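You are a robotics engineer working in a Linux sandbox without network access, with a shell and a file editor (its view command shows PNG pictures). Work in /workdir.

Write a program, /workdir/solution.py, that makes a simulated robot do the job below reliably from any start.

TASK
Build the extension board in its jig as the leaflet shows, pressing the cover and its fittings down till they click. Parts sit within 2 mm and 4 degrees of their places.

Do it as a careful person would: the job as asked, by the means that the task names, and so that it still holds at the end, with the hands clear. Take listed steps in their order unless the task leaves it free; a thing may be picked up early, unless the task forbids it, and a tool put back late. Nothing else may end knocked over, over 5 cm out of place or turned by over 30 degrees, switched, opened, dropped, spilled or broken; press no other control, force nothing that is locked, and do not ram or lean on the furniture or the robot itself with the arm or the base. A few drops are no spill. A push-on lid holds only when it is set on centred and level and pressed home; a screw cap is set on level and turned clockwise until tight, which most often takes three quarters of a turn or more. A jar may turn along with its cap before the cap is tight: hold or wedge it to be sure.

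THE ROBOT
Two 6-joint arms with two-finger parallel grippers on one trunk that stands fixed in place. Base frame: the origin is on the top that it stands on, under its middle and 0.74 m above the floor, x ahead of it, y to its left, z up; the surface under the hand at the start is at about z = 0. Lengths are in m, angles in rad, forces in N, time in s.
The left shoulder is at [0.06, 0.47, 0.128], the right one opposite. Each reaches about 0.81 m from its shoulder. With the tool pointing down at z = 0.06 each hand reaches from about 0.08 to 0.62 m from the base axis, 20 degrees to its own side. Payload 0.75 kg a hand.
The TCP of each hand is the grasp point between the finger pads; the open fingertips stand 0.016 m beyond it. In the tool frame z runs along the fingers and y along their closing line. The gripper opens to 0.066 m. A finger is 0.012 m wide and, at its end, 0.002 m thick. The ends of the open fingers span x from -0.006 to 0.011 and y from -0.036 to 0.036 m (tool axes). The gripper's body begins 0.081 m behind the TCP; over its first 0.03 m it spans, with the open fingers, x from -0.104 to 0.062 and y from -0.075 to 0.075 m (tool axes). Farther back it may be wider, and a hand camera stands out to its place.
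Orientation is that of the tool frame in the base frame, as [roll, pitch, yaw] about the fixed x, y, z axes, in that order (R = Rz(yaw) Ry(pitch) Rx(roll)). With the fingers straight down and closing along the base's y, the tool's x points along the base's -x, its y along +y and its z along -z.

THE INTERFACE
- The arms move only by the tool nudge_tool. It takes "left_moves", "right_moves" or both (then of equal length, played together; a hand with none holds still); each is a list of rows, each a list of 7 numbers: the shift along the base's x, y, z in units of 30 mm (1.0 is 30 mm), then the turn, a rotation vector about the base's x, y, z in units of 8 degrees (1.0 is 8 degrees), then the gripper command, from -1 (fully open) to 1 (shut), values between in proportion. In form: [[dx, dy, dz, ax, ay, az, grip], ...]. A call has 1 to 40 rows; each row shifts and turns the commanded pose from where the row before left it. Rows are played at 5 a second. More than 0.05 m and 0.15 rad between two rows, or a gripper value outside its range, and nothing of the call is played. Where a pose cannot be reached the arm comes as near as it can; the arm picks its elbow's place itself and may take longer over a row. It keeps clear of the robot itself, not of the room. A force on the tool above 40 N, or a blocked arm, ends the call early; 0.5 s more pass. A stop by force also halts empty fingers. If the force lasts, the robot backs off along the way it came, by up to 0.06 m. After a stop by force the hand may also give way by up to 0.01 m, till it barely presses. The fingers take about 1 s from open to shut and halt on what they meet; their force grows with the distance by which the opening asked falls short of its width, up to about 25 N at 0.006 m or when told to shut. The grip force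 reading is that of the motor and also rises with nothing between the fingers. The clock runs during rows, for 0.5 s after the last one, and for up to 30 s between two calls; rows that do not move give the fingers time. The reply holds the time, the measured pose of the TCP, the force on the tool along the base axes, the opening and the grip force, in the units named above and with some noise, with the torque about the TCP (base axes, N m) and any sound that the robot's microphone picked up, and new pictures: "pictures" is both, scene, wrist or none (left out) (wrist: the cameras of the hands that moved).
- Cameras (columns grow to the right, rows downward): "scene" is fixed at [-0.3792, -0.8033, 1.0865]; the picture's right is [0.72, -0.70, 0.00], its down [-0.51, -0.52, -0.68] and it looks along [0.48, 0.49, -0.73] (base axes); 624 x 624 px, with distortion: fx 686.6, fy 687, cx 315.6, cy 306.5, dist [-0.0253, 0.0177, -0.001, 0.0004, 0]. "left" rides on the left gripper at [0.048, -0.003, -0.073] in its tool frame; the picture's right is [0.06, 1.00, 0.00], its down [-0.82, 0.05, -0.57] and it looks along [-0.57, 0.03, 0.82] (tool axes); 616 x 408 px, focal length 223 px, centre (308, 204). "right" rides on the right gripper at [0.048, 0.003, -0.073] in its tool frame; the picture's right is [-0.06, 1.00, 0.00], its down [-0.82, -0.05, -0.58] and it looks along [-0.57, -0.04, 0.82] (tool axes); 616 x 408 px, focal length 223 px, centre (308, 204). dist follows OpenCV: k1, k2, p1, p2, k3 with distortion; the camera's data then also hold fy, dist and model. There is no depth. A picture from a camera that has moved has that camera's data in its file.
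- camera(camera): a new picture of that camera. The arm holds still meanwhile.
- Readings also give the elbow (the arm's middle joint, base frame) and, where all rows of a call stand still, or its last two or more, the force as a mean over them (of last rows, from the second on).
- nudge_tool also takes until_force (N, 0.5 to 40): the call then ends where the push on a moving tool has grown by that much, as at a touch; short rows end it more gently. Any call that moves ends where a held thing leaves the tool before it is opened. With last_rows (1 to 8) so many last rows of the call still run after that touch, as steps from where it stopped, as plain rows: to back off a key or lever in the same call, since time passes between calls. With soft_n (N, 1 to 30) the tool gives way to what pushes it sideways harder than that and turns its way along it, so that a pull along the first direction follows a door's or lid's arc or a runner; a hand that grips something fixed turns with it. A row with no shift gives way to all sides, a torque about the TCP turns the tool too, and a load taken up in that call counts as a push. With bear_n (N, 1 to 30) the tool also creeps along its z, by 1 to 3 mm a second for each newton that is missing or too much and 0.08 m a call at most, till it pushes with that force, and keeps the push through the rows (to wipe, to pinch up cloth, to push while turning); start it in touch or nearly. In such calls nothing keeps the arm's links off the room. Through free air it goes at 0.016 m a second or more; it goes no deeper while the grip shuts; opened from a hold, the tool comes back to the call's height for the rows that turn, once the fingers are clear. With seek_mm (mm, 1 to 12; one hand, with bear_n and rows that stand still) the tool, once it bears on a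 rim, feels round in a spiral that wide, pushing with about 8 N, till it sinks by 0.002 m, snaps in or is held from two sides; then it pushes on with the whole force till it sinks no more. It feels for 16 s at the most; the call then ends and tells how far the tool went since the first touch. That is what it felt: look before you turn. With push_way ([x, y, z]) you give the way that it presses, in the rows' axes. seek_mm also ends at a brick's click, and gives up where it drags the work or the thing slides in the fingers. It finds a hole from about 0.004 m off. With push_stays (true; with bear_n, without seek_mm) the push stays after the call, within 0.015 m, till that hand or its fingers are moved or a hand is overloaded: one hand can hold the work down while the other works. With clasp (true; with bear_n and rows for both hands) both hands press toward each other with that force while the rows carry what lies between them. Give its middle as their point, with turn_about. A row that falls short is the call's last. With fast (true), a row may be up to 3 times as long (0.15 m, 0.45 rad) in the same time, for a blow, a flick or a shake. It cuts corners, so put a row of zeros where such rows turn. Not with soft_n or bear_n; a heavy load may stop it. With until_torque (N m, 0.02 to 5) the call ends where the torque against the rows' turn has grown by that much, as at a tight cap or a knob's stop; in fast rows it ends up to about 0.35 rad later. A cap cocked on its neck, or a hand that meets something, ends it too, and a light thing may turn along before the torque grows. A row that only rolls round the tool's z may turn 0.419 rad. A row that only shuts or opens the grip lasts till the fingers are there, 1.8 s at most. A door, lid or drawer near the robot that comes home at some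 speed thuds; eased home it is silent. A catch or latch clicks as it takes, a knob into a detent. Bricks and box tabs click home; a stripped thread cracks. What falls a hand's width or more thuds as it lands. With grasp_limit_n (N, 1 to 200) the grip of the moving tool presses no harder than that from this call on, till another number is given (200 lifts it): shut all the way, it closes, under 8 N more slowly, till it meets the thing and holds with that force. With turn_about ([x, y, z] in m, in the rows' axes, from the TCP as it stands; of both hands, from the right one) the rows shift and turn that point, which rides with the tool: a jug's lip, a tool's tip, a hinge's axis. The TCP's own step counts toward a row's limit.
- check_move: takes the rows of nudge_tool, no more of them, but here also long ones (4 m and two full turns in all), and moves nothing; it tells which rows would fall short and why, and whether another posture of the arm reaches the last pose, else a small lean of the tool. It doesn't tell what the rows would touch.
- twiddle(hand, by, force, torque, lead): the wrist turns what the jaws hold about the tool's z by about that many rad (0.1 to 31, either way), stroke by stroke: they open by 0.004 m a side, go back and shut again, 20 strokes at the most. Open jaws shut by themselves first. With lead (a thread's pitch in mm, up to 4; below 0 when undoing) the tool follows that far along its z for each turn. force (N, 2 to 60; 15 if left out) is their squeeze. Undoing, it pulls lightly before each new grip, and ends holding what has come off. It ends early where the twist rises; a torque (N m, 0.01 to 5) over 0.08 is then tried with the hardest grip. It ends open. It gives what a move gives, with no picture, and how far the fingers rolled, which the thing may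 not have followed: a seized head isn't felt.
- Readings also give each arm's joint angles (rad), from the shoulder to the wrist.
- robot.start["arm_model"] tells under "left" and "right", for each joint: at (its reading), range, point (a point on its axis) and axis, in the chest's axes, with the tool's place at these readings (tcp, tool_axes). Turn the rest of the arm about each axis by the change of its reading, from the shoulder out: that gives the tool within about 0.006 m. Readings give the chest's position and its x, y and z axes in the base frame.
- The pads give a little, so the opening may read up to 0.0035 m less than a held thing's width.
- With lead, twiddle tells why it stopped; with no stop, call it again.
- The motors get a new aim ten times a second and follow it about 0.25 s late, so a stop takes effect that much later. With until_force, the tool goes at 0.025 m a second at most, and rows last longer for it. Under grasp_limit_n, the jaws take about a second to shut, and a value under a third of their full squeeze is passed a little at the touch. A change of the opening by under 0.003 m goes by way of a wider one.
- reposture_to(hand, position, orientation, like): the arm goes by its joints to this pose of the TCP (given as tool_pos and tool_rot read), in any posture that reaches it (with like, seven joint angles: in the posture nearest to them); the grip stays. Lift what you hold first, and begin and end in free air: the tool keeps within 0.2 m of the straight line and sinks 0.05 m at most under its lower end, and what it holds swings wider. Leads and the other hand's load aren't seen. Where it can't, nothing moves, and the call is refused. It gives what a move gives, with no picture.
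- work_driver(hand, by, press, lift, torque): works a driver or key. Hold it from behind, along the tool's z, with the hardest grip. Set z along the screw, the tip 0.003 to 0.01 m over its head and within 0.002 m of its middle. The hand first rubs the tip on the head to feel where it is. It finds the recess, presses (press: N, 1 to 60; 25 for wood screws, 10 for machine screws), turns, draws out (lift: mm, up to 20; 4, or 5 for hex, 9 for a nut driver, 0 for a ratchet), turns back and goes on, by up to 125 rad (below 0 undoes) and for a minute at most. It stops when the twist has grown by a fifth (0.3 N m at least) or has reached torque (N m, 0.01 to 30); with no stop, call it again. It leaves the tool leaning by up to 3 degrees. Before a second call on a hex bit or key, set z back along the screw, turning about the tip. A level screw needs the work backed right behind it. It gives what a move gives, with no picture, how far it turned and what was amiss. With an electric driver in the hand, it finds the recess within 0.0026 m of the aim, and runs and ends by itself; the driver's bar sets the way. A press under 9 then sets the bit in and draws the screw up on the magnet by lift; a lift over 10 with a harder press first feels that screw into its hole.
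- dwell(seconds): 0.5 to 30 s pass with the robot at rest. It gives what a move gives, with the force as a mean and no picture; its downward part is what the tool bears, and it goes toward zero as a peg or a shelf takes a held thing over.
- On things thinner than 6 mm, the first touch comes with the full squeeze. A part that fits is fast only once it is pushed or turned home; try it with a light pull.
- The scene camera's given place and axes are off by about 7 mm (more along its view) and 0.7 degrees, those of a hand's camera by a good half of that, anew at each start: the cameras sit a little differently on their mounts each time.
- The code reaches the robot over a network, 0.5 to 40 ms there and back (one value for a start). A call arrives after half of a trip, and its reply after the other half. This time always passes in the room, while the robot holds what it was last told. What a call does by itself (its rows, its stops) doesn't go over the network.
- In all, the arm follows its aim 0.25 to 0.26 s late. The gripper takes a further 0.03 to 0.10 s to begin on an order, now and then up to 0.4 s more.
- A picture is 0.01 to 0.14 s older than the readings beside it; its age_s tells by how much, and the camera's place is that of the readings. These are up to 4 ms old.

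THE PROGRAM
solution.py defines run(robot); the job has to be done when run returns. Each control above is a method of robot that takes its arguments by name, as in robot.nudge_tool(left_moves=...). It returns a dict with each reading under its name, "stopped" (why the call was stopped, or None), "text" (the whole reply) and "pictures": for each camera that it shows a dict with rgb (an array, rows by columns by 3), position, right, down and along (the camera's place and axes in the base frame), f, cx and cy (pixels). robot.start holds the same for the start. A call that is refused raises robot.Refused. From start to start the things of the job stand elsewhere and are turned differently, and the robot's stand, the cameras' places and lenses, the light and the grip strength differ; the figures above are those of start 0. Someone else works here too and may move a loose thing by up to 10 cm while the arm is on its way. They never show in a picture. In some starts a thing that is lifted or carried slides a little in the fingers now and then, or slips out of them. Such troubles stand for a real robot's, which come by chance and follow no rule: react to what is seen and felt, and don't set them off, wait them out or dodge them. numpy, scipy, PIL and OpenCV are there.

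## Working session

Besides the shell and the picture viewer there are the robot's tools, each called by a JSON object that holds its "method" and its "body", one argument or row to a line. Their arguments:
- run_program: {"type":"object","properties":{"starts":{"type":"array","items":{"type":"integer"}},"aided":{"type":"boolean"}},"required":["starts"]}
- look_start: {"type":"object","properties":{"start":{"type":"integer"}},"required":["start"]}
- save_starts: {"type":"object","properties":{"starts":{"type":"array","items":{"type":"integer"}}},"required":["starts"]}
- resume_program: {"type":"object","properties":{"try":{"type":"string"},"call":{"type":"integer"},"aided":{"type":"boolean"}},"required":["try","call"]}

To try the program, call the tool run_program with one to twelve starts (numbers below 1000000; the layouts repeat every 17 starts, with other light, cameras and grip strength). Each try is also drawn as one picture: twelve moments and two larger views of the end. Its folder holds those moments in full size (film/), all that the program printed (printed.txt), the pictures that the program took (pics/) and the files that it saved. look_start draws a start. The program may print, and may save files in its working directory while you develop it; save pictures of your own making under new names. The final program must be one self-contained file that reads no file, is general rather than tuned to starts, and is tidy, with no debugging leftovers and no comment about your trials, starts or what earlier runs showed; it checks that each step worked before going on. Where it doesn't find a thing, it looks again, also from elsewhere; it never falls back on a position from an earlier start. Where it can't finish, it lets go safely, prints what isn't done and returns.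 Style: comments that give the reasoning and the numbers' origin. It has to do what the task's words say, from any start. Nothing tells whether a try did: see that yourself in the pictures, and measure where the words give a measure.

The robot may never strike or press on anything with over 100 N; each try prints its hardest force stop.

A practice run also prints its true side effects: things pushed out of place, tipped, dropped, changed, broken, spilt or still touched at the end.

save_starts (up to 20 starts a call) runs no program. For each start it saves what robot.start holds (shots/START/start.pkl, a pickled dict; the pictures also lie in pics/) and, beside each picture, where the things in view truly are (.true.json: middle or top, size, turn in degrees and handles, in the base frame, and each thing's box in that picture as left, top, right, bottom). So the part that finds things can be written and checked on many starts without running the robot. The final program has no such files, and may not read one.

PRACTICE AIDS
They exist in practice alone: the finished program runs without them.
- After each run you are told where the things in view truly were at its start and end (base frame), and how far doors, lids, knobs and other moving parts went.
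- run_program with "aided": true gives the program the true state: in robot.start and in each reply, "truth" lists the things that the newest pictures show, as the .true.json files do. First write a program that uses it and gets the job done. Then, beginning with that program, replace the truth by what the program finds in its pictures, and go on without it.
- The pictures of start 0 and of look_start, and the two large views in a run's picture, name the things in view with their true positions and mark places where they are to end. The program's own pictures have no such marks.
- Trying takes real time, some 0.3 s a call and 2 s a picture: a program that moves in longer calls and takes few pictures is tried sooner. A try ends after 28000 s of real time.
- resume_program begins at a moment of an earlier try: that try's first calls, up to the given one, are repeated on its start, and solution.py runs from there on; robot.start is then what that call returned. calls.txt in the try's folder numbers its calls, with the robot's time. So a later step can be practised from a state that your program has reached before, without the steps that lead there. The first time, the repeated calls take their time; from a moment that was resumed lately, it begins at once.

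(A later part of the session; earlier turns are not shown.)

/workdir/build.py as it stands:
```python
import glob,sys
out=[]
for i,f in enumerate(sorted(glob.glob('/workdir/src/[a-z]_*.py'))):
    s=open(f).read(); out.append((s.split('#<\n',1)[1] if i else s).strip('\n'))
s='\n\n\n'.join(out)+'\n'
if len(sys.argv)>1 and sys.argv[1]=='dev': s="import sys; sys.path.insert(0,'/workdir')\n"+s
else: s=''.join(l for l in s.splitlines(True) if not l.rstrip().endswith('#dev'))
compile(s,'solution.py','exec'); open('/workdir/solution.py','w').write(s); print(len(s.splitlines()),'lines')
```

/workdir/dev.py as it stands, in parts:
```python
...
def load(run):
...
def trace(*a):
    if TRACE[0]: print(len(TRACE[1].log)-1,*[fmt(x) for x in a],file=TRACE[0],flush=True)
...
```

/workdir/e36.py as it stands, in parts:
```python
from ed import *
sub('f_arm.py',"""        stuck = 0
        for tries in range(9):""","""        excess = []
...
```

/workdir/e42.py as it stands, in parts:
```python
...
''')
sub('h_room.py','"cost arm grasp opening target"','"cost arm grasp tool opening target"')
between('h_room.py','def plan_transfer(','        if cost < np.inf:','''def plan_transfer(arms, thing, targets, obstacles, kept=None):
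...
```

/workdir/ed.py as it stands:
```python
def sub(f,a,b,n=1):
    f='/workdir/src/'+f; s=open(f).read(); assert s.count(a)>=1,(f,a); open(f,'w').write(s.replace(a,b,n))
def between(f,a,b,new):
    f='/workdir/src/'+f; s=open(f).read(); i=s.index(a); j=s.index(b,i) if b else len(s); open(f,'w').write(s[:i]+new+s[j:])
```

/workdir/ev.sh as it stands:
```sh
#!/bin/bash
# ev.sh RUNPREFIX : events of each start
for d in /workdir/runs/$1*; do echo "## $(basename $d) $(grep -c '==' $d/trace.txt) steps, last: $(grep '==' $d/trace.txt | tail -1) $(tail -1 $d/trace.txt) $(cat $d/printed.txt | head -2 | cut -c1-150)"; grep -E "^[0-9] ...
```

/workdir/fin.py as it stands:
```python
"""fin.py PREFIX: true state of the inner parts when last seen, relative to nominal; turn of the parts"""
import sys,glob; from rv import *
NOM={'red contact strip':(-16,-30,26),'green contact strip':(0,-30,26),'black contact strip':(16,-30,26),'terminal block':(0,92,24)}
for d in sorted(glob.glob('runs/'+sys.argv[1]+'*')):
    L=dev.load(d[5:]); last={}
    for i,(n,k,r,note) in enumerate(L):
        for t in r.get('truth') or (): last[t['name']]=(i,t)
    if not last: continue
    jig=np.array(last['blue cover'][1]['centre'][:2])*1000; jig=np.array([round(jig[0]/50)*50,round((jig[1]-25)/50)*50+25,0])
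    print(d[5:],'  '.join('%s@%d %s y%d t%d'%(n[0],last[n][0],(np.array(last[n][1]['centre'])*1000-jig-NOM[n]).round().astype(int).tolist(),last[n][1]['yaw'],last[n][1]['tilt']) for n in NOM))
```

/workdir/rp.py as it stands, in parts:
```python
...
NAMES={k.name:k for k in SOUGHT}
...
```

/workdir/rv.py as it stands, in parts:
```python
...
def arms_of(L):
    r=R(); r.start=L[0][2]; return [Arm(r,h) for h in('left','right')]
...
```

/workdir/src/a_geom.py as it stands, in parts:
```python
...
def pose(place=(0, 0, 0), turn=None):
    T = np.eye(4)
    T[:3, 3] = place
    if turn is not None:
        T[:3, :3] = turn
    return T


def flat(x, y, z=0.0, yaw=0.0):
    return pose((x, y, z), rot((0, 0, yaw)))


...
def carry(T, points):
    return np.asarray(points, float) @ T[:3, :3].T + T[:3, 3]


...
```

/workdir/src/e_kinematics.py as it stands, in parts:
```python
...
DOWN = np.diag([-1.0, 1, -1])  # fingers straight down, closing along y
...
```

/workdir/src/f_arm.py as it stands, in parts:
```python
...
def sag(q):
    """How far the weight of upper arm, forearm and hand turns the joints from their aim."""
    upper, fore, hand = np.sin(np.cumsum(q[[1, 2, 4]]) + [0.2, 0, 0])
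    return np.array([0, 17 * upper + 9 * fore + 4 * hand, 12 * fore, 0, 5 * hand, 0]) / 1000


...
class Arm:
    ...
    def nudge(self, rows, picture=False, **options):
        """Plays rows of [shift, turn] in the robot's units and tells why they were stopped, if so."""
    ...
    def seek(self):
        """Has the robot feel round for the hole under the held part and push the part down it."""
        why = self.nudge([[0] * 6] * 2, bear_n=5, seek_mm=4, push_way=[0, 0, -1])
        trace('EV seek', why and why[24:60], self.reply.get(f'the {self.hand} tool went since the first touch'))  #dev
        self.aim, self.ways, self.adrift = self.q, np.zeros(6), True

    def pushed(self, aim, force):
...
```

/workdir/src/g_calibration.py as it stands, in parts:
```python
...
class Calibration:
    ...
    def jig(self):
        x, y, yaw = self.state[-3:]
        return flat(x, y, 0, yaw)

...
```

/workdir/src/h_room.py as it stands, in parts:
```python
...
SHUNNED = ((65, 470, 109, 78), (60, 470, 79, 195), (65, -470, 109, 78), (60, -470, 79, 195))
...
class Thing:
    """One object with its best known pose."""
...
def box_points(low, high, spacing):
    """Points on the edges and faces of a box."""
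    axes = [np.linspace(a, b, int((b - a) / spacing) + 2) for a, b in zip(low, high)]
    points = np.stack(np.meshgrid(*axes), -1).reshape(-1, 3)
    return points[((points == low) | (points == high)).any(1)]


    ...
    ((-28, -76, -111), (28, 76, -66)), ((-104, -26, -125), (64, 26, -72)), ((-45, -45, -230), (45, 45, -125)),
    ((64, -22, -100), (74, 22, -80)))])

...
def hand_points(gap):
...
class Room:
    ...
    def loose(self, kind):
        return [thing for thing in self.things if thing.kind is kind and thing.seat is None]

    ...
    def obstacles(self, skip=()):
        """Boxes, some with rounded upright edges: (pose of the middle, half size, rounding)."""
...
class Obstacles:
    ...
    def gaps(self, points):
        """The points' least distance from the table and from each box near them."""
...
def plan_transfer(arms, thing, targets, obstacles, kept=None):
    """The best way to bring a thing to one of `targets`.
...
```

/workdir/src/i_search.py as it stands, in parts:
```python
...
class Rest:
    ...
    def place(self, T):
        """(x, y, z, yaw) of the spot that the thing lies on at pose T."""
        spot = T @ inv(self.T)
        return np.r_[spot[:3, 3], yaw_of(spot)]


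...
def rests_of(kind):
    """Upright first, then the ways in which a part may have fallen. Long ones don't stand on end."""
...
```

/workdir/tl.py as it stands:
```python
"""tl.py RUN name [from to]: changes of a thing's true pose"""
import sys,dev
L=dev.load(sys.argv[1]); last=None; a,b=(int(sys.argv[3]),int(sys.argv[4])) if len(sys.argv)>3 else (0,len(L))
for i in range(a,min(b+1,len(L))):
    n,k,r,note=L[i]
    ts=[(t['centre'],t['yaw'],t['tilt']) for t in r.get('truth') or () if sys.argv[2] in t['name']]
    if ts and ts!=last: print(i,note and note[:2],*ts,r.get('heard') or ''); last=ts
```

{"method": "resume_program", "body": {
  "try": "038_start75",
  "call": 81,
  "aided": true
}}

```text
start 75: the program ran to its end; ended at 281 s after 4 calls; force stops 0; side effects: none; picture: runs/040_start75/film.png
truly, at the start (base frame, m): white lower shell middle [0.207, 0.357, 0.011], turned -86.0 degrees; red contact strip middle [0.23, -0.275, 0.017], turned -90.0 degrees; green contact strip middle [0.336, -0.508, 0.012], turned 171.0 degrees; black contact strip middle [0.115, -0.191, 0.012], turned -162.0 degrees; terminal block middle [0.094, 0.352, 0.01], turned -64.0 degrees; blue cover middle [0.303, 0.077, 0.014], turned -84.0 degrees; socket insert middle [0.528, -0.289, 0.01], turned 16.0 degrees; socket insert middle [0.056, -0.321, 0.01], turned -70.0 degrees; socket insert middle [0.32, -0.111, 0.01], turned 174.0 degrees; socket insert middle [0.268, -0.414, 0.01], turned -95.0 degrees; switch module middle [0.398, 0.431, 0.011], turned 64.0 degrees; fuse holder middle [0.372, 0.257, 0.011], turned 136.0 degrees; pilot lens middle [0.119, 0.173, 0.01], turned 45.0 degrees; leaflet middle [0.512, 0.025, 0.133], turned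 -88.0 degrees; strip stand middle [0.23, -0.275, 0.006], turned -90.0 degrees; small parts stand middle [0.305, 0.395, 0.007], turned -90.0 degrees
truly, at the end (base frame, m): white lower shell middle [0.199, 0.026, 0.021], turned -90.0 degrees; red contact strip middle [0.184, -0.006, 0.026], turned -90.0 degrees; green contact strip middle [0.199, -0.006, 0.026], turned -90.0 degrees; black contact strip middle [0.115, -0.191, 0.012], turned -162.0 degrees; terminal block middle [0.094, 0.352, 0.01], turned -64.0 degrees; blue cover middle [0.303, 0.077, 0.014], turned -84.0 degrees; socket insert middle [0.528, -0.289, 0.01], turned 16.0 degrees; socket insert middle [0.056, -0.321, 0.01], turned -70.0 degrees; socket insert middle [0.268, -0.414, 0.01], turned -95.0 degrees; switch module middle [0.398, 0.431, 0.011], turned 64.0 degrees; fuse holder middle [0.372, 0.257, 0.011], turned 136.0 degrees; pilot lens middle [0.119, 0.173, 0.01], turned 45.0 degrees; small parts stand middle [0.305, 0.395, 0.007], turned -90.0 degrees; strip stand middle [0.23, -0.276, 0.006], turned -90.0 degrees; leaflet middle [0.512, 0.025, 0.133], turned -88.0 degrees
start 276.2 None [198.9   0.2  47.1] [-3.098, 0.019, -1.578] [6.2, -10.8, 8.2] [0.25, -0.05, 0.29] [([0.199, -0.006, 0.025], -90.0, 2)]
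touch 277.2 stopped in row 3 (right hand): the force on the tool changed by as much as was asked; the commanded pose now lies on the row's line, as far along as the tool got [199.1   0.3  46.8] [-3.096, 0.019, -1.578] [0.8, 0.1, 0.6] [-0.05, 0.03, 0.05] [([0.199, -0.006, 0.026], -90.0, 2)]
still 278.3 None [199.3   0.3  46.9] [-3.095, 0.019, -1.578] [0.8, 0.8, 0.4] [-0.07, 0.03, 0.06] [([0.199, -0.006, 0.026], -90.0, 2)]
open 279.6 None [199.3   0.4  46.9] [-3.095, 0.019, -1.578] [0.1, 1.0, 0.5] [-0.1, 0.07, 0.01] [([0.199, -0.006, 0.026], -90.0, 0)]
rise 281.4 None [199.4  -1.7  73.1] [-3.098, -0.002, -1.583] [-0.9, -2.0, -3.8] [0.06, -0.03, -0.04] [([0.199, -0.006, 0.026], -90.0, 0)]
```

```bash
cd /workdir && export OMP_NUM_THREADS=1 && python - <<'E'
from ed import *
sub('f_arm.py','''        self.aim, self.ways, self.adrift = self.q, np.zeros(6), True
''','''        # The search can end with 10 N of side load, under which the hand would spring aside as it opens.
        # A stop at a light touch takes that load off.
        self.nudge([[0, 0, -0.08, 0, 0, 0]] * 6, until_force=2)
        trace('EV eased', self.reply['stopped'] and 'stop', self.reply[self.hand + '_contact_force'])  #dev
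        self.aim, self.ways, self.adrift = self.q - sag(self.q), np.zeros(6), True
''',1)
E
cat > z34.py <<'E'
from rp import *
import h_room as H, k_job as K
for run,i,j,name in (('038_start126',97,0,'terminal block'),('038_start143',105,0,'terminal block'),('034_start75',111,0,'terminal block'),('038_start153',75,1,'black strip')):
    L=dev.load(run); arms=arms_of(L); note=L[i+1][3]
    for a,n in zip(arms,note[3]): a.offsets,a.mount,_,a.stand=n
    room=Room()
    for n,T,seat in note[2]:
        t=Thing(rests_of(NAMES[n])[0],T); t.seat=seat; room.things.append(t)
    thing=[t for t in room.things if t.kind.name==name][0]; jig=room.loose(JIG)[0]; place=[p for k,p in STEPS if k is thing.kind][0]
    for x in (74,76,78,80):
        H.GRIPPER=np.vstack([box_points(low, high, 22) for low, high in (((-28, -76, -111), (28, 76, -66)), ((-104, -26, -125), (64, 26, -72)), ((-45, -45, -230), (45, 45, -125)),((64, -22, -100), (x, 22, -80)))]); H.hand_points.cache_clear()
        p=plan_transfer(arms,thing,[jig.T@place@s for s in thing.kind.symmetries],room.obstacles([thing]))
        ob=Obstacles([(flat(x_, y), (0, 0, h), r) for x_, y, r, h in SHUNNED])
        print(run,x,round(p.cost,1),p.opening,dev.tw(inv(pose(turn=DOWN))@p.grasp.tool).round(),ob.gaps(carry(p.tool,H.hand_points(p.opening))).round(1))
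E
python z34.py
```

```text
038_start126 74 3.8 48 [ -9.   0. -25.   0.  18.   0.] [10.   4.8  4.6]
038_start126 76 4.2 48 [ -9.   0. -25.   0.  18.   0.] [10.   4.8  2.7]
038_start126 78 5.4 48 [-10.   0. -24.   0.  24.   0.] [10.   5.  12.9]
038_start126 80 5.4 48 [-10.   0. -24.   0.  24.   0.] [10.   5.  11.1]
038_start143 74 3.7 48 [ -9.   0. -25.   0.  18.   0.] [10.   5.1  4.9]
038_start143 76 4.1 48 [ -9.   0. -25.   0.  18.   0.] [10.   5.1  3. ]
038_start143 78 5.3 48 [-10.   0. -24.   0.  24.   0.] [10.   5.3 13.2]
038_start143 80 5.3 48 [-10.   0. -24.   0.  24.   0.] [10.   5.3 11.3]
034_start75 74 3.7 48 [ -9.   0. -25.   0.  18.   0.] [10.   4.8  4.6]
034_start75 76 4.2 48 [ -9.   0. -25.   0.  18.   0.] [10.   4.8  2.7]
034_start75 78 5.3 48 [-10.   0. -24.   0.  24.   0.] [10.   5.  12.9]
034_start75 80 5.3 48 [-10.   0. -24.   0.  24.   0.] [10.  5. 11.]
038_start153 74 2.0 15 [-50.   0. -30.   0.   0.   0.] [15.   2.7  3.5]
038_start153 76 2.0 15 [-50.   0. -30.   0.   0.   0.] [15.   2.7  3.5]
038_start153 78 2.0 15 [-50.   0. -30.   0.   0.   0.] [15.   2.7  3.5]
038_start153 80 2.0 15 [-50.   0. -30.   0.   0.   0.] [15.   2.7  3.5]
```

```bash
cd /workdir && export OMP_NUM_THREADS=1 && python - <<'E'
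from ed import *
sub('h_room.py','((64, -22, -100), (74, 22, -80))','((64, -22, -100), (78, 22, -80))',1)
E
python build.py dev; rm -rf old/src10; cp -r src old/src10
```

```text
2348 lines
```

{"method": "run_program", "body": {
  "starts": [122,123,124,125,160,127,128,129,130,131],
  "aided": true
}}

```text
start 122: the program ran to its end; ended at 941 s after 367 calls; force stops 0; side effects: none; picture: runs/041_start122/film.png
truly, at the start (base frame, m): white lower shell middle [0.333, 0.354, 0.011], turned -88.0 degrees; red contact strip middle [0.33, -0.275, 0.017], turned -90.0 degrees; green contact strip middle [0.363, -0.275, 0.017], turned -90.0 degrees; black contact strip middle [0.129, -0.244, 0.012], turned 106.0 degrees; terminal block middle [0.127, 0.169, 0.01], turned 163.0 degrees; blue cover middle [0.411, -0.019, 0.014], turned 96.0 degrees; socket insert middle [0.588, -0.245, 0.01], turned -81.0 degrees; socket insert middle [0.323, -0.439, 0.01], turned 41.0 degrees; socket insert middle [0.361, -0.522, 0.01], turned 166.0 degrees; socket insert middle [0.583, -0.335, 0.01], turned 47.0 degrees; switch module middle [0.401, 0.23, 0.011], turned 166.0 degrees; fuse holder middle [0.173, 0.264, 0.011], turned -30.0 degrees; pilot lens middle [0.408, 0.328, 0.01], turned 3.0 degrees; strip stand middle [0.33, -0.275, 0.006], turned -90.0 degrees; leaflet middle [0.621, 0.138, 0.133], turned -90.0 degrees; small parts stand middle [0.405, 0.395, 0.007], turned -90.0 degrees
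truly, at the end (base frame, m): white lower shell middle [0.3, 0.027, 0.021], turned -90.0 degrees; blue cover middle [0.3, 0.025, 0.036], turned -90.0 degrees; socket insert middle [0.3, 0.064, 0.049], turned -90.0 degrees; socket insert middle [0.3, -0.028, 0.049], turned -90.0 degrees; socket insert middle [0.299, -0.074, 0.049], turned -90.0 degrees; socket insert middle [0.3, 0.018, 0.049], turned -91.0 degrees; switch module middle [0.301, 0.105, 0.051], turned -90.0 degrees; fuse holder middle [0.287, 0.135, 0.052], turned 4.0 degrees; pilot lens middle [0.314, 0.134, 0.051], turned 161.0 degrees; small parts stand middle [0.405, 0.395, 0.007], turned -90.0 degrees; strip stand middle [0.327, -0.276, 0.006], turned -90.0 degrees

start 123: the program ran to its end; ended at 964 s after 387 calls; force stops 0; side effects: none; picture: runs/041_start123/film.png
truly, at the start (base frame, m): white lower shell middle [0.155, 0.265, 0.011], turned -115.0 degrees; red contact strip middle [0.168, -0.335, 0.012], turned -130.0 degrees; green contact strip middle [0.303, -0.547, 0.012], turned -174.0 degrees; black contact strip middle [0.473, -0.174, 0.012], turned 98.0 degrees; terminal block middle [0.288, 0.138, 0.01], turned 163.0 degrees; blue cover middle [0.407, -0.067, 0.014], turned -92.0 degrees; socket insert middle [0.178, -0.13, 0.01], turned 94.0 degrees; socket insert middle [0.521, -0.36, 0.01], turned 37.0 degrees; socket insert middle [0.471, -0.579, 0.01], turned -73.0 degrees; socket insert middle [0.601, -0.423, 0.01], turned -172.0 degrees; switch module middle [0.477, 0.327, 0.011], turned -57.0 degrees; fuse holder middle [0.337, 0.171, 0.011], turned 70.0 degrees; pilot lens middle [0.237, -0.012, 0.01], turned 112.0 degrees;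 strip stand middle [0.33, -0.375, 0.006], turned -90.0 degrees; leaflet middle [0.613, -0.038, 0.133], turned -92.0 degrees; small parts stand middle [0.405, 0.295, 0.007], turned -90.0 degrees
truly, at the end (base frame, m): white lower shell middle [0.3, -0.073, 0.021], turned -90.0 degrees; blue cover middle [0.3, -0.074, 0.036], turned -90.0 degrees; socket insert middle [0.3, -0.127, 0.049], turned -90.0 degrees; socket insert middle [0.3, -0.081, 0.049], turned -90.0 degrees; socket insert middle [0.3, -0.173, 0.049], turned -90.0 degrees; socket insert middle [0.3, -0.035, 0.049], turned -90.0 degrees; switch module middle [0.301, 0.005, 0.05], turned -90.0 degrees; fuse holder middle [0.287, 0.035, 0.052], turned 153.0 degrees; pilot lens middle [0.314, 0.035, 0.051], turned -180.0 degrees; strip stand middle [0.33, -0.375, 0.006], turned -90.0 degrees; small parts stand middle [0.405, 0.295, 0.007], turned -90.0 degrees; white tray middle [0.235, 0.82, 0.013], turned -90.0 degrees

start 124: the program ran to its end; ended at 840 s after 337 calls; force stops 0; side effects: none; picture: runs/041_start124/film.png
truly, at the start (base frame, m): white lower shell middle [0.331, 0.301, 0.011], turned -93.0 degrees; red contact strip middle [0.134, -0.303, 0.012], turned 90.0 degrees; green contact strip middle [0.363, -0.375, 0.017], turned -90.0 degrees; black contact strip middle [0.421, -0.517, 0.012], turned 180.0 degrees; terminal block middle [0.519, 0.222, 0.01], turned -2.0 degrees; blue cover middle [0.429, -0.076, 0.014], turned 86.0 degrees; socket insert middle [0.545, -0.38, 0.01], turned 5.0 degrees; socket insert middle [0.434, -0.278, 0.01], turned -86.0 degrees; socket insert middle [0.451, -0.382, 0.01], turned 62.0 degrees; socket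 insert middle [0.506, -0.564, 0.01], turned -86.0 degrees; switch module middle [0.199, 0.234, 0.011], turned -130.0 degrees; fuse holder middle [0.207, 0.136, 0.011], turned -52.0 degrees; pilot lens middle [0.524, 0.336, 0.01], turned -61.0 degrees; strip stand middle [0.33, -0.375, 0.006], turned -90.0 degrees; leaflet middle [0.601, -0.04, 0.133], turned -87.0 degrees; small parts stand middle [0.405, 0.295, 0.007], turned -90.0 degrees
truly, at the end (base frame, m): white lower shell middle [0.3, -0.073, 0.021], turned -90.0 degrees; blue cover middle [0.3, -0.074, 0.036], turned -90.0 degrees; socket insert middle [0.3, -0.035, 0.049], turned -90.0 degrees; socket insert middle [0.3, -0.127, 0.049], turned -90.0 degrees; socket insert middle [0.3, -0.081, 0.049], turned -90.0 degrees; socket insert middle [0.3, -0.173, 0.049], turned -90.0 degrees; switch module middle [0.301, 0.005, 0.05], turned -90.0 degrees; fuse holder middle [0.287, 0.035, 0.052], turned 173.0 degrees; pilot lens middle [0.314, 0.035, 0.051], turned 153.0 degrees; strip stand middle [0.329, -0.375, 0.006], turned -90.0 degrees; small parts stand middle [0.405, 0.295, 0.007], turned -90.0 degrees

start 125: the program ran to its end; ended at 841 s after 365 calls; force stops 0; side effects: none; picture: runs/041_start125/film.png
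truly, at the start (base frame, m): white lower shell middle [0.332, 0.338, 0.011], turned -91.0 degrees; red contact strip middle [0.355, -0.279, 0.017], turned -95.0 degrees; green contact strip middle [0.119, -0.193, 0.012], turned 57.0 degrees; black contact strip middle [0.322, -0.276, 0.017], turned -95.0 degrees; terminal block middle [0.299, 0.513, 0.01], turned -97.0 degrees; blue cover middle [0.401, 0.027, 0.014], turned -89.0 degrees; socket insert middle [0.112, -0.022, 0.01], turned -98.0 degrees; socket insert middle [0.27, -0.466, 0.01], turned -129.0 degrees; socket insert middle [0.458, -0.297, 0.01], turned 32.0 degrees; socket insert middle [0.549, -0.304, 0.01], turned 90.0 degrees; switch module middle [0.404, 0.311, 0.011], turned -89.0 degrees; fuse holder middle [0.397, 0.237, 0.011], turned 52.0 degrees; pilot lens middle [0.118, 0.178, 0.01], turned -113.0 degrees; strip stand middle [0.355, -0.279, 0.006], turned -95.0 degrees; leaflet middle [0.586, 0.007, 0.133], turned -96.0 degrees; small parts stand middle [0.405, 0.395, 0.007], turned -90.0 degrees
truly, at the end (base frame, m): white lower shell middle [0.299, 0.026, 0.021], turned -90.0 degrees; blue cover middle [0.299, 0.025, 0.036], turned -90.0 degrees; socket insert middle [0.3, 0.064, 0.049], turned -90.0 degrees; socket insert middle [0.299, -0.028, 0.049], turned -90.0 degrees; socket insert middle [0.299, 0.018, 0.049], turned -90.0 degrees; socket insert middle [0.299, -0.074, 0.049], turned -90.0 degrees; switch module middle [0.3, 0.104, 0.051], turned -90.0 degrees; fuse holder middle [0.286, 0.134, 0.052], turned 143.0 degrees; pilot lens middle [0.313, 0.134, 0.051], turned 24.0 degrees; small parts stand middle [0.405, 0.395, 0.007], turned -90.0 degrees; strip stand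 middle [0.352, -0.279, 0.006], turned -95.0 degrees

start 160: the program ran to its end; ended at 937 s after 380 calls; force stops 0; side effects: none; picture: runs/041_start160/film.png
truly, at the start (base frame, m): white lower shell middle [0.207, 0.357, 0.011], turned -86.0 degrees; red contact strip middle [0.23, -0.275, 0.017], turned -90.0 degrees; green contact strip middle [0.336, -0.508, 0.012], turned 171.0 degrees; black contact strip middle [0.115, -0.191, 0.012], turned -162.0 degrees; terminal block middle [0.094, 0.352, 0.01], turned -64.0 degrees; blue cover middle [0.303, 0.077, 0.014], turned -84.0 degrees; socket insert middle [0.528, -0.289, 0.01], turned 16.0 degrees; socket insert middle [0.056, -0.321, 0.01], turned -70.0 degrees; socket insert middle [0.32, -0.111, 0.01], turned 174.0 degrees; socket insert middle [0.268, -0.414, 0.01], turned -95.0 degrees; switch module middle [0.398, 0.431, 0.011], turned 64.0 degrees; fuse holder middle [0.372, 0.257, 0.011], turned 136.0 degrees; pilot lens middle [0.119, 0.173, 0.01], turned 45.0 degrees; leaflet middle [0.512, 0.025, 0.133], turned -88.0 degrees; strip stand middle [0.23, -0.275, 0.006], turned -90.0 degrees; small parts stand middle [0.305, 0.395, 0.007], turned -90.0 degrees
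truly, at the end (base frame, m): white lower shell middle [0.201, 0.027, 0.021], turned -90.0 degrees; blue cover middle [0.201, 0.026, 0.036], turned -90.0 degrees; socket insert middle [0.201, 0.065, 0.049], turned -90.0 degrees; socket insert middle [0.2, -0.073, 0.049], turned -90.0 degrees; socket insert middle [0.2, -0.027, 0.049], turned -90.0 degrees; socket insert middle [0.201, 0.019, 0.049], turned -90.0 degrees; switch module middle [0.201, 0.105, 0.051], turned -90.0 degrees; fuse holder middle [0.187, 0.135, 0.052], turned -90.0 degrees; pilot lens middle [0.214, 0.135, 0.051], turned -9.0 degrees; small parts stand middle [0.305, 0.395, 0.007], turned -90.0 degrees; strip stand middle [0.23, -0.277, 0.006], turned -90.0 degrees

start 127: the program ran to its end; ended at 876 s after 369 calls; force stops 0; side effects: none; picture: runs/041_start127/film.png
truly, at the start (base frame, m): white lower shell middle [0.306, 0.23, 0.011], turned 179.0 degrees; red contact strip middle [0.48, -0.431, 0.012], turned 91.0 degrees; green contact strip middle [0.404, -0.262, 0.017], turned -107.0 degrees; black contact strip middle [0.341, -0.243, 0.017], turned -107.0 degrees; terminal block middle [0.217, 0.093, 0.01], turned 30.0 degrees; blue cover middle [0.431, 0.009, 0.014], turned -77.0 degrees; socket insert middle [0.211, -0.203, 0.01], turned -65.0 degrees; socket insert middle [0.519, -0.273, 0.01], turned 114.0 degrees; socket insert middle [0.557, -0.367, 0.01], turned 20.0 degrees; socket insert middle [0.385, -0.408, 0.01], turned 90.0 degrees; switch module middle [0.262, 0.309, 0.011], turned -108.0 degrees; fuse holder middle [0.346, 0.433, 0.011], turned 167.0 degrees; pilot lens middle [0.539, 0.363, 0.01], turned -148.0 degrees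; strip stand middle [0.373, -0.252, 0.006], turned -107.0 degrees; leaflet middle [0.622, 0.022, 0.133], turned -90.0 degrees; small parts stand middle [0.405, 0.395, 0.007], turned -90.0 degrees
truly, at the end (base frame, m): white lower shell middle [0.3, 0.026, 0.021], turned -90.0 degrees; blue cover middle [0.3, 0.025, 0.036], turned -90.0 degrees; socket insert middle [0.3, -0.028, 0.049], turned -90.0 degrees; socket insert middle [0.3, 0.018, 0.049], turned -90.0 degrees; socket insert middle [0.3, 0.064, 0.049], turned -90.0 degrees; socket insert middle [0.3, -0.074, 0.049], turned -90.0 degrees; switch module middle [0.3, 0.104, 0.051], turned -90.0 degrees; fuse holder middle [0.287, 0.134, 0.052], turned 145.0 degrees; pilot lens middle [0.314, 0.134, 0.051], turned 150.0 degrees; small parts stand middle [0.405, 0.395, 0.007], turned -90.0 degrees; strip stand middle [0.369, -0.252, 0.006], turned -107.0 degrees

start 128: the program ran to its end; ended at 914 s after 353 calls; force stops 0; side effects: none; picture: runs/041_start128/film.png
truly, at the start (base frame, m): white lower shell middle [0.222, 0.357, 0.011], turned 83.0 degrees; red contact strip middle [0.454, -0.388, 0.012], turned -66.0 degrees; green contact strip middle [0.044, -0.313, 0.012], turned -110.0 degrees; black contact strip middle [0.2, -0.279, 0.017], turned -89.0 degrees; terminal block middle [0.112, 0.066, 0.01], turned -21.0 degrees; blue cover middle [0.325, 0.022, 0.014], turned 93.0 degrees; socket insert middle [0.104, -0.024, 0.01], turned 165.0 degrees; socket insert middle [0.42, -0.245, 0.01], turned 159.0 degrees; socket insert middle [0.364, -0.378, 0.01], turned 78.0 degrees; socket insert middle [0.207, -0.445, 0.01], turned 154.0 degrees; switch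 module middle [0.352, 0.284, 0.011], turned 169.0 degrees; fuse holder middle [0.313, 0.184, 0.011], turned -114.0 degrees; pilot lens middle [0.425, 0.266, 0.01], turned -70.0 degrees; leaflet middle [0.499, 0.025, 0.133], turned -90.0 degrees; strip stand middle [0.233, -0.278, 0.006], turned -89.0 degrees; small parts stand middle [0.305, 0.395, 0.007], turned -90.0 degrees
truly, at the end (base frame, m): white lower shell middle [0.199, 0.027, 0.021], turned -90.0 degrees; blue cover middle [0.199, 0.026, 0.036], turned -90.0 degrees; socket insert middle [0.199, -0.027, 0.049], turned -90.0 degrees; socket insert middle [0.199, 0.019, 0.049], turned -90.0 degrees; socket insert middle [0.199, -0.073, 0.049], turned -90.0 degrees; socket insert middle [0.2, 0.065, 0.049], turned -90.0 degrees; switch module middle [0.2, 0.105, 0.05], turned -90.0 degrees; fuse holder middle [0.186, 0.135, 0.053], turned 93.0 degrees; pilot lens middle [0.213, 0.135, 0.051], turned 72.0 degrees; small parts stand middle [0.305, 0.395, 0.007], turned -90.0 degrees; strip stand middle [0.232, -0.278, 0.006], turned -89.0 degrees

start 129: the program ran to its end; ended at 945 s after 418 calls; force stops 0; side effects: none; picture: runs/041_start129/film.png
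truly, at the start (base frame, m): white lower shell middle [0.29, 0.367, 0.011], turned -66.0 degrees; red contact strip middle [0.336, -0.256, 0.017], turned -86.0 degrees; green contact strip middle [0.62, -0.306, 0.012], turned 35.0 degrees; black contact strip middle [0.303, -0.258, 0.017], turned -86.0 degrees; terminal block middle [0.426, 0.292, 0.01], turned 8.0 degrees; blue cover middle [0.398, 0.006, 0.014], turned -93.0 degrees; socket insert middle [0.112, -0.317, 0.01], turned 99.0 degrees; socket insert middle [0.111, -0.073, 0.01], turned 115.0 degrees; socket insert middle [0.445, -0.359, 0.01], turned -94.0 degrees; socket insert middle [0.359, -0.436, 0.01], turned 163.0 degrees; switch module middle [0.389, 0.172, 0.011], turned -150.0 degrees; fuse holder middle [0.471, 0.306, 0.011], turned 42.0 degrees; pilot lens middle [0.561, 0.452, 0.01], turned -117.0 degrees; strip stand middle [0.336, -0.256, 0.006], turned -86.0 degrees; leaflet middle [0.61, 0.077, 0.133], turned -88.0 degrees; small parts stand middle [0.405, 0.395, 0.007], turned -90.0 degrees
truly, at the end (base frame, m): white lower shell middle [0.3, 0.027, 0.021], turned -90.0 degrees; blue cover middle [0.3, 0.025, 0.036], turned -90.0 degrees; socket insert middle [0.3, -0.028, 0.049], turned -90.0 degrees; socket insert middle [0.3, 0.018, 0.049], turned -90.0 degrees; socket insert middle [0.3, -0.074, 0.049], turned -90.0 degrees; socket insert middle [0.3, 0.064, 0.049], turned -90.0 degrees; switch module middle [0.3, 0.104, 0.051], turned -90.0 degrees; fuse holder middle [0.286, 0.134, 0.052], turned -18.0 degrees; pilot lens middle [0.313, 0.134, 0.051], turned -179.0 degrees; small parts stand middle [0.405, 0.395, 0.007], turned -90.0 degrees; strip stand middle [0.335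, -0.256, 0.006], turned -86.0 degrees

start 130: the program ran to its end; ended at 870 s after 360 calls; force stops 0; side effects: none; picture: runs/041_start130/film.png
truly, at the start (base frame, m): white lower shell middle [0.191, 0.308, 0.011], turned 78.0 degrees; red contact strip middle [0.118, -0.22, 0.012], turned -116.0 degrees; green contact strip middle [0.473, -0.145, 0.012], turned -86.0 degrees; black contact strip middle [0.43, -0.346, 0.012], turned 110.0 degrees; terminal block middle [0.383, 0.266, 0.01], turned 173.0 degrees; blue cover middle [0.405, 0.053, 0.014], turned -92.0 degrees; socket insert middle [0.208, -0.005, 0.01], turned -99.0 degrees; socket insert middle [0.207, -0.2, 0.01], turned 84.0 degrees; socket insert middle [0.327, -0.511, 0.01], turned 96.0 degrees; socket insert middle [0.524, -0.363, 0.01], turned -90.0 degrees; switch module middle [0.137, 0.038, 0.011], turned 108.0 degrees; fuse holder middle [0.397, 0.468, 0.011], turned 28.0 degrees; pilot lens middle [0.48, 0.124, 0.01], turned 8.0 degrees; strip stand middle [0.33, -0.325, 0.006], turned -90.0 degrees; small parts stand middle [0.405, 0.345, 0.007], turned -90.0 degrees; leaflet middle [0.614, -0.067, 0.133], turned -88.0 degrees
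truly, at the end (base frame, m): white lower shell middle [0.301, -0.023, 0.021], turned -90.0 degrees; blue cover middle [0.301, -0.024, 0.036], turned -90.0 degrees; socket insert middle [0.301, 0.015, 0.049], turned -90.0 degrees; socket insert middle [0.301, -0.031, 0.049], turned -90.0 degrees; socket insert middle [0.301, -0.123, 0.049], turned -90.0 degrees; socket insert middle [0.301, -0.077, 0.049], turned -90.0 degrees; switch module middle [0.301, 0.055, 0.05], turned -90.0 degrees; fuse holder middle [0.287, 0.085, 0.052], turned 166.0 degrees; pilot lens middle [0.314, 0.085, 0.051], turned -107.0 degrees; strip stand middle [0.33, -0.325, 0.006], turned -90.0 degrees; small parts stand middle [0.405, 0.345, 0.007], turned -90.0 degrees

start 131: the program ran to its end; ended at 853 s after 359 calls; force stops 0; side effects: none; picture: runs/041_start131/film.png
truly, at the start (base frame, m): white lower shell middle [0.185, 0.228, 0.011], turned 122.0 degrees; red contact strip middle [0.609, -0.439, 0.012], turned -72.0 degrees; green contact strip middle [0.363, -0.375, 0.017], turned -90.0 degrees; black contact strip middle [0.132, -0.231, 0.012], turned 21.0 degrees; terminal block middle [0.374, 0.387, 0.01], turned -129.0 degrees; blue cover middle [0.396, -0.059, 0.014], turned -85.0 degrees; socket insert middle [0.426, -0.277, 0.01], turned -109.0 degrees; socket insert middle [0.487, -0.374, 0.01], turned -105.0 degrees; socket insert middle [0.5, -0.502, 0.01], turned -115.0 degrees; socket insert middle [0.31, -0.535, 0.01], turned 19.0 degrees; switch module middle [0.472, 0.144, 0.011], turned -135.0 degrees; fuse holder middle [0.417, 0.101, 0.011], turned -105.0 degrees; pilot lens middle [0.374, 0.155, 0.01], turned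 171.0 degrees; strip stand middle [0.33, -0.375, 0.006], turned -90.0 degrees; small parts stand middle [0.405, 0.295, 0.007], turned -90.0 degrees; leaflet middle [0.614, -0.08, 0.133], turned -88.0 degrees
truly, at the end (base frame, m): white lower shell middle [0.301, -0.073, 0.021], turned -90.0 degrees; blue cover middle [0.301, -0.074, 0.036], turned -90.0 degrees; socket insert middle [0.301, -0.173, 0.049], turned -90.0 degrees; socket insert middle [0.301, -0.127, 0.049], turned -90.0 degrees; socket insert middle [0.301, -0.081, 0.049], turned -90.0 degrees; socket insert middle [0.301, -0.035, 0.049], turned -90.0 degrees; switch module middle [0.301, 0.005, 0.051], turned -90.0 degrees; fuse holder middle [0.287, 0.035, 0.052], turned -42.0 degrees; pilot lens middle [0.314, 0.035, 0.051], turned 164.0 degrees; strip stand middle [0.328, -0.375, 0.006], turned -90.0 degrees; small parts stand middle [0.405, 0.295, 0.007], turned -90.0 degrees
```

```bash
cd /workdir && export OMP_NUM_THREADS=1 && bash ev.sh 041 30 "adrift\|EV seek\|EV slid\|EV eased\|overlap"; python fin.py 041 | cut -c1-140; grep -h -A4 "EV seek" runs/041*/trace.txt | grep "EV\| in " | cut -c1-90 | head -70; grep "plan terminal" runs/041_start160/trace.txt | tail -1
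```

```text
## 041_start122 16 steps, last: 366 == end 936.40 367 end 69.58 
234 lost socket -0.23 1.00 [314.8 -442.2 -0.0]
234 EV setback socket hover the socket is not where it was
236 lost socket -0.57 0.83 [360.6 -434.0 0.0]
## 041_start123 16 steps, last: 386 == end 956.80 387 end 83.22 
10 lost small parts stand -0.03 1.00 [361.6 -428.4 0.0]
74 EV setback red strip verify the red strip does not lie in its place
## 041_start124 17 steps, last: 336 == end 832.70 337 end 68.09 
164 lost socket -0.60 1.00 [513.8 -559.1 0.0]
164 EV setback socket close the socket is not where it was
223 EV setback socket hover the socket is not where it was
## 041_start125 15 steps, last: 364 == end 836.10 365 end 59.44 
## 041_start127 15 steps, last: 368 == end 871.40 369 end 66.96 
## 041_start128 15 steps, last: 352 == end 906.30 353 end 80.14 
## 041_start129 15 steps, last: 417 == end 940.50 418 end 61.95 
## 041_start130 15 steps, last: 359 == end 861.90 360 end 67.57 
## 041_start131 15 steps, last: 358 == end 845.60 359 end 68.07 
## 041_start160 17 steps, last: 379 == end 929.30 380 end 95.32 
83 EV setback green strip verify the green strip does not lie in its place
186 EV setback socket open the socket had to be put down and taken another way
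041_start122 r@367 [-1, 0, 0] y-90 t0  g@367 [-1, 0, 0] y-90 t0  b@367 [0, 1, 0] y-90 t0  t@367 [1, 1, 0] y89 t0
041_start123 r@387 [0, 0, 0] y-90 t0  g@387 [0, 1, 0] y-90 t0  b@387 [1, 1, 0] y-90 t0  t@387 [1, 0, 0] y90 t0
041_start124 r@337 [0, 1, 0] y-90 t0  g@337 [0, 1, 0] y-90 t0  b@337 [0, 1, 0] y-90 t0  t@337 [0, 0, 0] y-90 t0
041_start125 r@365 [-1, 0, 0] y-90 t0  g@365 [-1, 0, 0] y90 t0  b@365 [-1, 0, 0] y-90 t0  t@365 [0, 0, 0] y90 t0
041_start127 r@369 [0, 0, 0] y-90 t0  g@369 [0, -1, 0] y-90 t0  b@369 [0, 0, 0] y-90 t0  t@369 [0, 0, 0] y-90 t0
041_start128 r@353 [-1, 1, 0] y-90 t0  g@353 [-1, 1, 0] y-90 t0  b@353 [-1, 1, 0] y-90 t0  t@353 [-1, 1, 0] y-90 t0
041_start129 r@418 [0, 0, 0] y-90 t0  g@418 [0, 0, 0] y90 t0  b@418 [0, 0, 0] y-90 t0  t@418 [0, 0, 0] y-90 t0
041_start130 r@360 [0, 0, 0] y-90 t0  g@360 [0, 1, 0] y90 t0  b@360 [0, 1, 0] y-90 t0  t@360 [0, 1, 0] y90 t0
041_start131 r@359 [0, 0, 0] y-90 t0  g@359 [0, 0, 0] y-90 t0  b@359 [1, 1, 0] y-90 t0  t@359 [0, 1, 0] y90 t0
041_start160 r@380 [0, 1, 0] y-90 t0  g@380 [0, 1, 0] y-90 t0  b@380 [0, 1, 0] y-90 t0  t@380 [0, 1, 0] y-90 t0
193 EV seek None (-0.00 -0.00 0.00)
194 EV eased stop (3.00 4.80 0.60)
194 in [-0.2 -0.8 3.0 1.2 3.9 0.9] () [-1.0 3.1 0.4 0.4 4.0 4.1]
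196 EV adrift [0.5 -4.8 0.5 -2.1 -8.7 4.8]
256 EV seek hand): it sank and bears again, or i (0.00 -0.00 -0.01)
257 EV eased stop (1.70 5.40 2.70)
257 in [-0.5 0.0 0.7 0.3 0.3 0.0] (snap) [0.4 3.9 -0.1 1.1 0.0 0.5]
259 EV adrift [-0.5 -6.6 2.6 0.4 -3.7 -1.5]
350 EV seek None (-0.00 0.00 0.00)
351 EV eased stop (-0.80 0.40 2.10)
351 in [-0.4 0.5 1.6 -1.7 -0.0 0.4] () [-7.0 -1.6 -0.2 -0.0 2.0 1.6]
353 EV adrift [0.5 -3.3 -3.1 -1.0 -2.1 1.3]
64 EV seek None (-0.00 -0.00 -0.00)
65 EV eased stop (0.80 3.80 1.10)
65 in [0.1 -0.2 -2.9 1.5 3.0 0.7] () [7.3 1.2 3.4 -0.3 2.0 3.4]
67 EV adrift [-0.4 -6.3 -7.0 0.2 7.9 0.6]
175 EV seek and): it sank and bears again, or is (-0.00 0.00 -0.01)
176 EV eased stop (2.40 -2.80 1.40)
176 in [0.6 0.0 3.2 -0.2 -0.1 -0.0] () [7.1 1.0 -0.9 -0.1 0.0 0.3]
178 EV adrift [0.0 -1.7 6.0 -1.8 -5.0 5.2]
257 EV seek hand): it sank and bears again, or i (0.00 -0.00 -0.01)
258 EV eased stop (-1.10 -1.00 0.40)
258 in [-0.1 0.3 1.8 -0.0 -0.1 -0.0] () [-1.0 -3.3 -0.2 -0.4 0.0 0.0]
260 EV adrift [0.8 -0.5 -8.7 -1.2 3.4 2.1]
77 EV seek None (-0.00 -0.00 -0.00)
78 EV eased stop (0.60 2.50 1.70)
78 in [-0.3 -1.2 -3.6 0.6 2.0 -0.1] () [-0.7 0.3 3.9 0.4 0.0 2.2]
80 EV adrift [-0.6 -6.2 -3.2 0.3 -0.9 -0.4]
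61 EV seek hand): it sank and bears again, or i (0.00 -0.00 -0.01)
62 EV eased stop (3.40 9.50 3.10)
62 in [-0.7 0.1 -0.8 0.5 0.4 -0.1] () [0.2 -1.1 0.1 0.2 0.0 0.8]
64 EV adrift [-0.1 -9.7 6.6 -0.8 -7.2 0.2]
290 EV seek and): it sank and bears again, or is (0.00 -0.00 -0.01)
291 EV eased stop (1.50 -2.80 3.10)
291 in [0.1 1.5 1.8 -0.2 -0.0 -0.4] () [-3.2 -2.4 0.8 0.4 1.0 0.4]
293 EV adrift [-0.2 -3.8 0.4 0.4 -3.0 -1.0]
42 EV seek and): it sank and bears again, or is (0.00 0.00 -0.00)
43 EV eased stop (-6.80 13.40 -1.80)
43 in [0.3 -0.0 0.9 -1.4 0.2 0.0] () [1.3 1.6 0.2 0.2 1.0 1.5]
45 EV adrift [0.0 -3.9 -8.6 0.6 7.8 -6.4]
125 plan terminal block left 4.34 48 [96.1 354.3 0.0] [-10.0 0.0 -24.1 0.0 24.0 0.0] [201.7 118.1 14.3]
```

```bash
cd /workdir && export OMP_NUM_THREADS=1 && f() { awk -v a=$2 -v b=$3 '$1>=a && $1<=b' runs/$1/trace.txt | grep -v "reject\|reg \|board\|home\|pilot" | cut -c1-150; echo; }; f 041_start160 66 92 | grep -v "fit [^g]"; f 041_start123 52 76 | grep -v "fit [^r]"; f 041_start124 220 228; python tl.py 041_start160 green 76 86
```

```text
67 grasp 7.00 [-0.0 -1.1 0.4 0.4 -0.3 0.2] [4.5 -3.2 0.5 -0.3 1.0 0.0]
68 hand 0.30 0.35 435 [0.9 -0.1 0.1 0.1 -0.2 0.1] [-0.1 -0.2 1.4 0.2 -3.8 -0.1] 7.00
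68 truth [6.3 -1.7 0.7 0.2 1.0 0.5]
69 hand 0.33 0.40 439 [-0.3 0.0 -0.0 0.1 -0.1 0.1] [-0.1 -0.1 1.2 0.2 -3.7 -0.1] 7.00
69 truth [-2.2 2.9 1.3 0.0 0.0 0.2]
70 hand 0.28 0.31 444 [0.1 -0.3 0.0 0.0 -0.1 0.0] [0.1 -0.5 3.6 0.1 2.8 0.2] 7.00
70 truth [-2.1 4.4 1.0 -0.4 0.0 0.2]
75 over [-0.5 0.1 11.8 0.1 -0.0 0.0]
78 in [-1.3 -0.1 3.0 0.2 0.5 -0.0] () [-2.6 4.2 1.6 0.1 3.0 0.6]
81 seat green strip 0.20 0.25 635 [6.1 2.2 2.6] [-0.3 -0.1 -0.3 0.0 0.1 -0.1] [-6.0 0.8 0.7 0.4 1.2 -0.9]
81 truth [-3.4 5.1 4.5 0.1 3.0 0.1]
83 seat green strip 0.17 0.25 612 [6.6 2.5 6.7] [-0.4 0.0 -0.3 -0.0 -0.0 0.2] [-6.5 -1.3 3.4 -0.4 2.1 0.8]
83 truth [-2.3 5.5 4.4 0.1 3.0 0.2]
83 EV setback green strip verify the green strip does not lie in its place
83 == green strip 145.80
85 fit green strip 0 0.56 0.36 678 9.49 [197.4 -0.1 22.0]
87 fit green strip 0 0.57 0.39 670 10.07 [206.9 1.3 22.1]
87 fit green strip 0 0.59 0.35 690 9.24 [207.6 2.0 22.1]
87 fit green strip 1 0.50 0.22 616 5.35 [212.0 5.2 26.0]
87 fit green strip 3 0.41 0.21 613 5.17 [211.1 4.2 26.0]
87 plan green strip right 0.38 24 [201.3 3.8 18.3] [4.0 0.0 -30.0 -0.0 -0.0 -180.0] [202.2 -2.7 14.1]
88 fit green strip 0 0.57 0.40 467 18.78 [201.5 2.5 22.0]
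88 fit green strip 0 0.57 0.41 470 8.78 [201.4 2.6 22.0]
88 fit green strip 2 0.33 0.50 307 8.71 [202.9 3.8 45.0]
88 plan green strip right -0.62 24 [200.3 2.6 20.2] [4.0 0.0 -30.0 -0.0 -0.0 -180.0] [201.8 -3.0 14.0]
89 fit green strip 0 0.56 0.34 542 16.73 [201.4 1.0 22.0]
89 fit green strip 0 0.53 0.36 535 8.29 [201.2 2.0 22.0]
89 fit green strip 2 0.30 0.52 365 9.87 [199.9 3.1 45.0]
89 plan green strip right -0.60 24 [200.3 3.2 18.5] [4.0 0.0 -30.0 -0.0 -0.0 -180.0] [201.8 -2.9 14.0]

53 grasp 6.80 [-0.1 -0.5 2.1 0.2 0.2 0.3] [-5.3 -1.1 0.5 -0.4 0.0 0.0]
54 hand 0.30 0.43 368 [0.3 -0.0 0.1 -0.0 -0.0 0.3] [0.3 -0.3 8.9 -0.0 -6.4 0.0] 6.80
54 EV slid
54 truth [-5.1 -1.6 9.9 -0.4 5.0 6.0]
55 hand 0.28 0.39 355 [0.2 -0.0 0.0 0.0 0.0 0.3] [1.3 0.1 3.6 -0.0 -14.0 0.5] 6.80
55 EV slid
55 truth [-8.5 -0.5 10.0 -0.7 15.0 14.5]
56 hand 0.36 0.36 364 [0.2 -0.2 -0.0 -0.0 0.0 -0.1] [0.1 -0.2 2.8 0.0 -0.8 -0.2] 6.80
56 truth [-9.2 1.8 11.0 0.0 1.0 0.2]
64 over [0.1 -0.4 11.1 0.1 -0.1 0.0]
69 in [0.0 -1.1 -1.2 0.4 0.3 -0.1] () [-8.7 1.6 10.7 -0.3 1.0 0.7]
72 seat red strip 0.21 0.30 636 [3.2 1.6 2.4] [-0.4 -0.1 -0.1 0.0 0.3 -0.0] [-3.2 0.6 0.7 0.9 1.1 -0.7]
72 truth [-8.3 -0.5 4.4 0.0 3.0 0.1]
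74 seat red strip 0.24 0.21 627 [4.5 7.6 7.6] [-0.3 0.2 -0.6 -0.0 0.1 0.3] [-4.2 -3.0 3.5 2.6 2.6 2.7]
74 truth [-6.6 0.5 4.7 -0.1 3.0 0.3]
74 EV setback red strip verify the red strip does not lie in its place
74 == red strip 166.90
76 fit red strip 0 0.52 0.41 640 4.37 [285.9 -100.4 22.0]

220 press 3 [-0.2 0.4 1.9] (snap)
222 == socket 336.70
222 plan socket right 235748.33 56 [672.9 -223.9 0.0] [-0.0 10.0 -25.6 18.8 18.8 -88.6] [302.8 -170.4 39.0]
223 EV setback socket hover the socket is not where it was
223 == socket 336.70
225 fit strip stand 0 0.68 0.59 251 37.42 [333.6 -367.2 0.0]
225 fit strip stand 0 0.69 0.58 250 46.54 [338.3 -365.1 0.0]
225 fit strip stand 0 0.70 0.58 251 9.23 [336.9 -363.5 0.0]
228 fit strip stand 0 0.63 0.69 436 23.67 [335.1 -369.5 0.0]
228 fit socket 0 0.61 0.76 101 1.78 [562.7 -609.5 0.0]
228 new socket 0 1.42 [563.9 -614.3 0.4]
228 plan socket right 0.47 62 [564.3 -614.3 0.0] [4.0 0.0 -26.5 -0.0 -0.0 -180.0] [303.4 -169.6 39.0]

76 ('green strip', 'insert') ([0.199, 0.001, 0.033], -90.0, 0) 
77 ('green strip', 'insert') ([0.199, 0.002, 0.03], -90.0, 3) 
```

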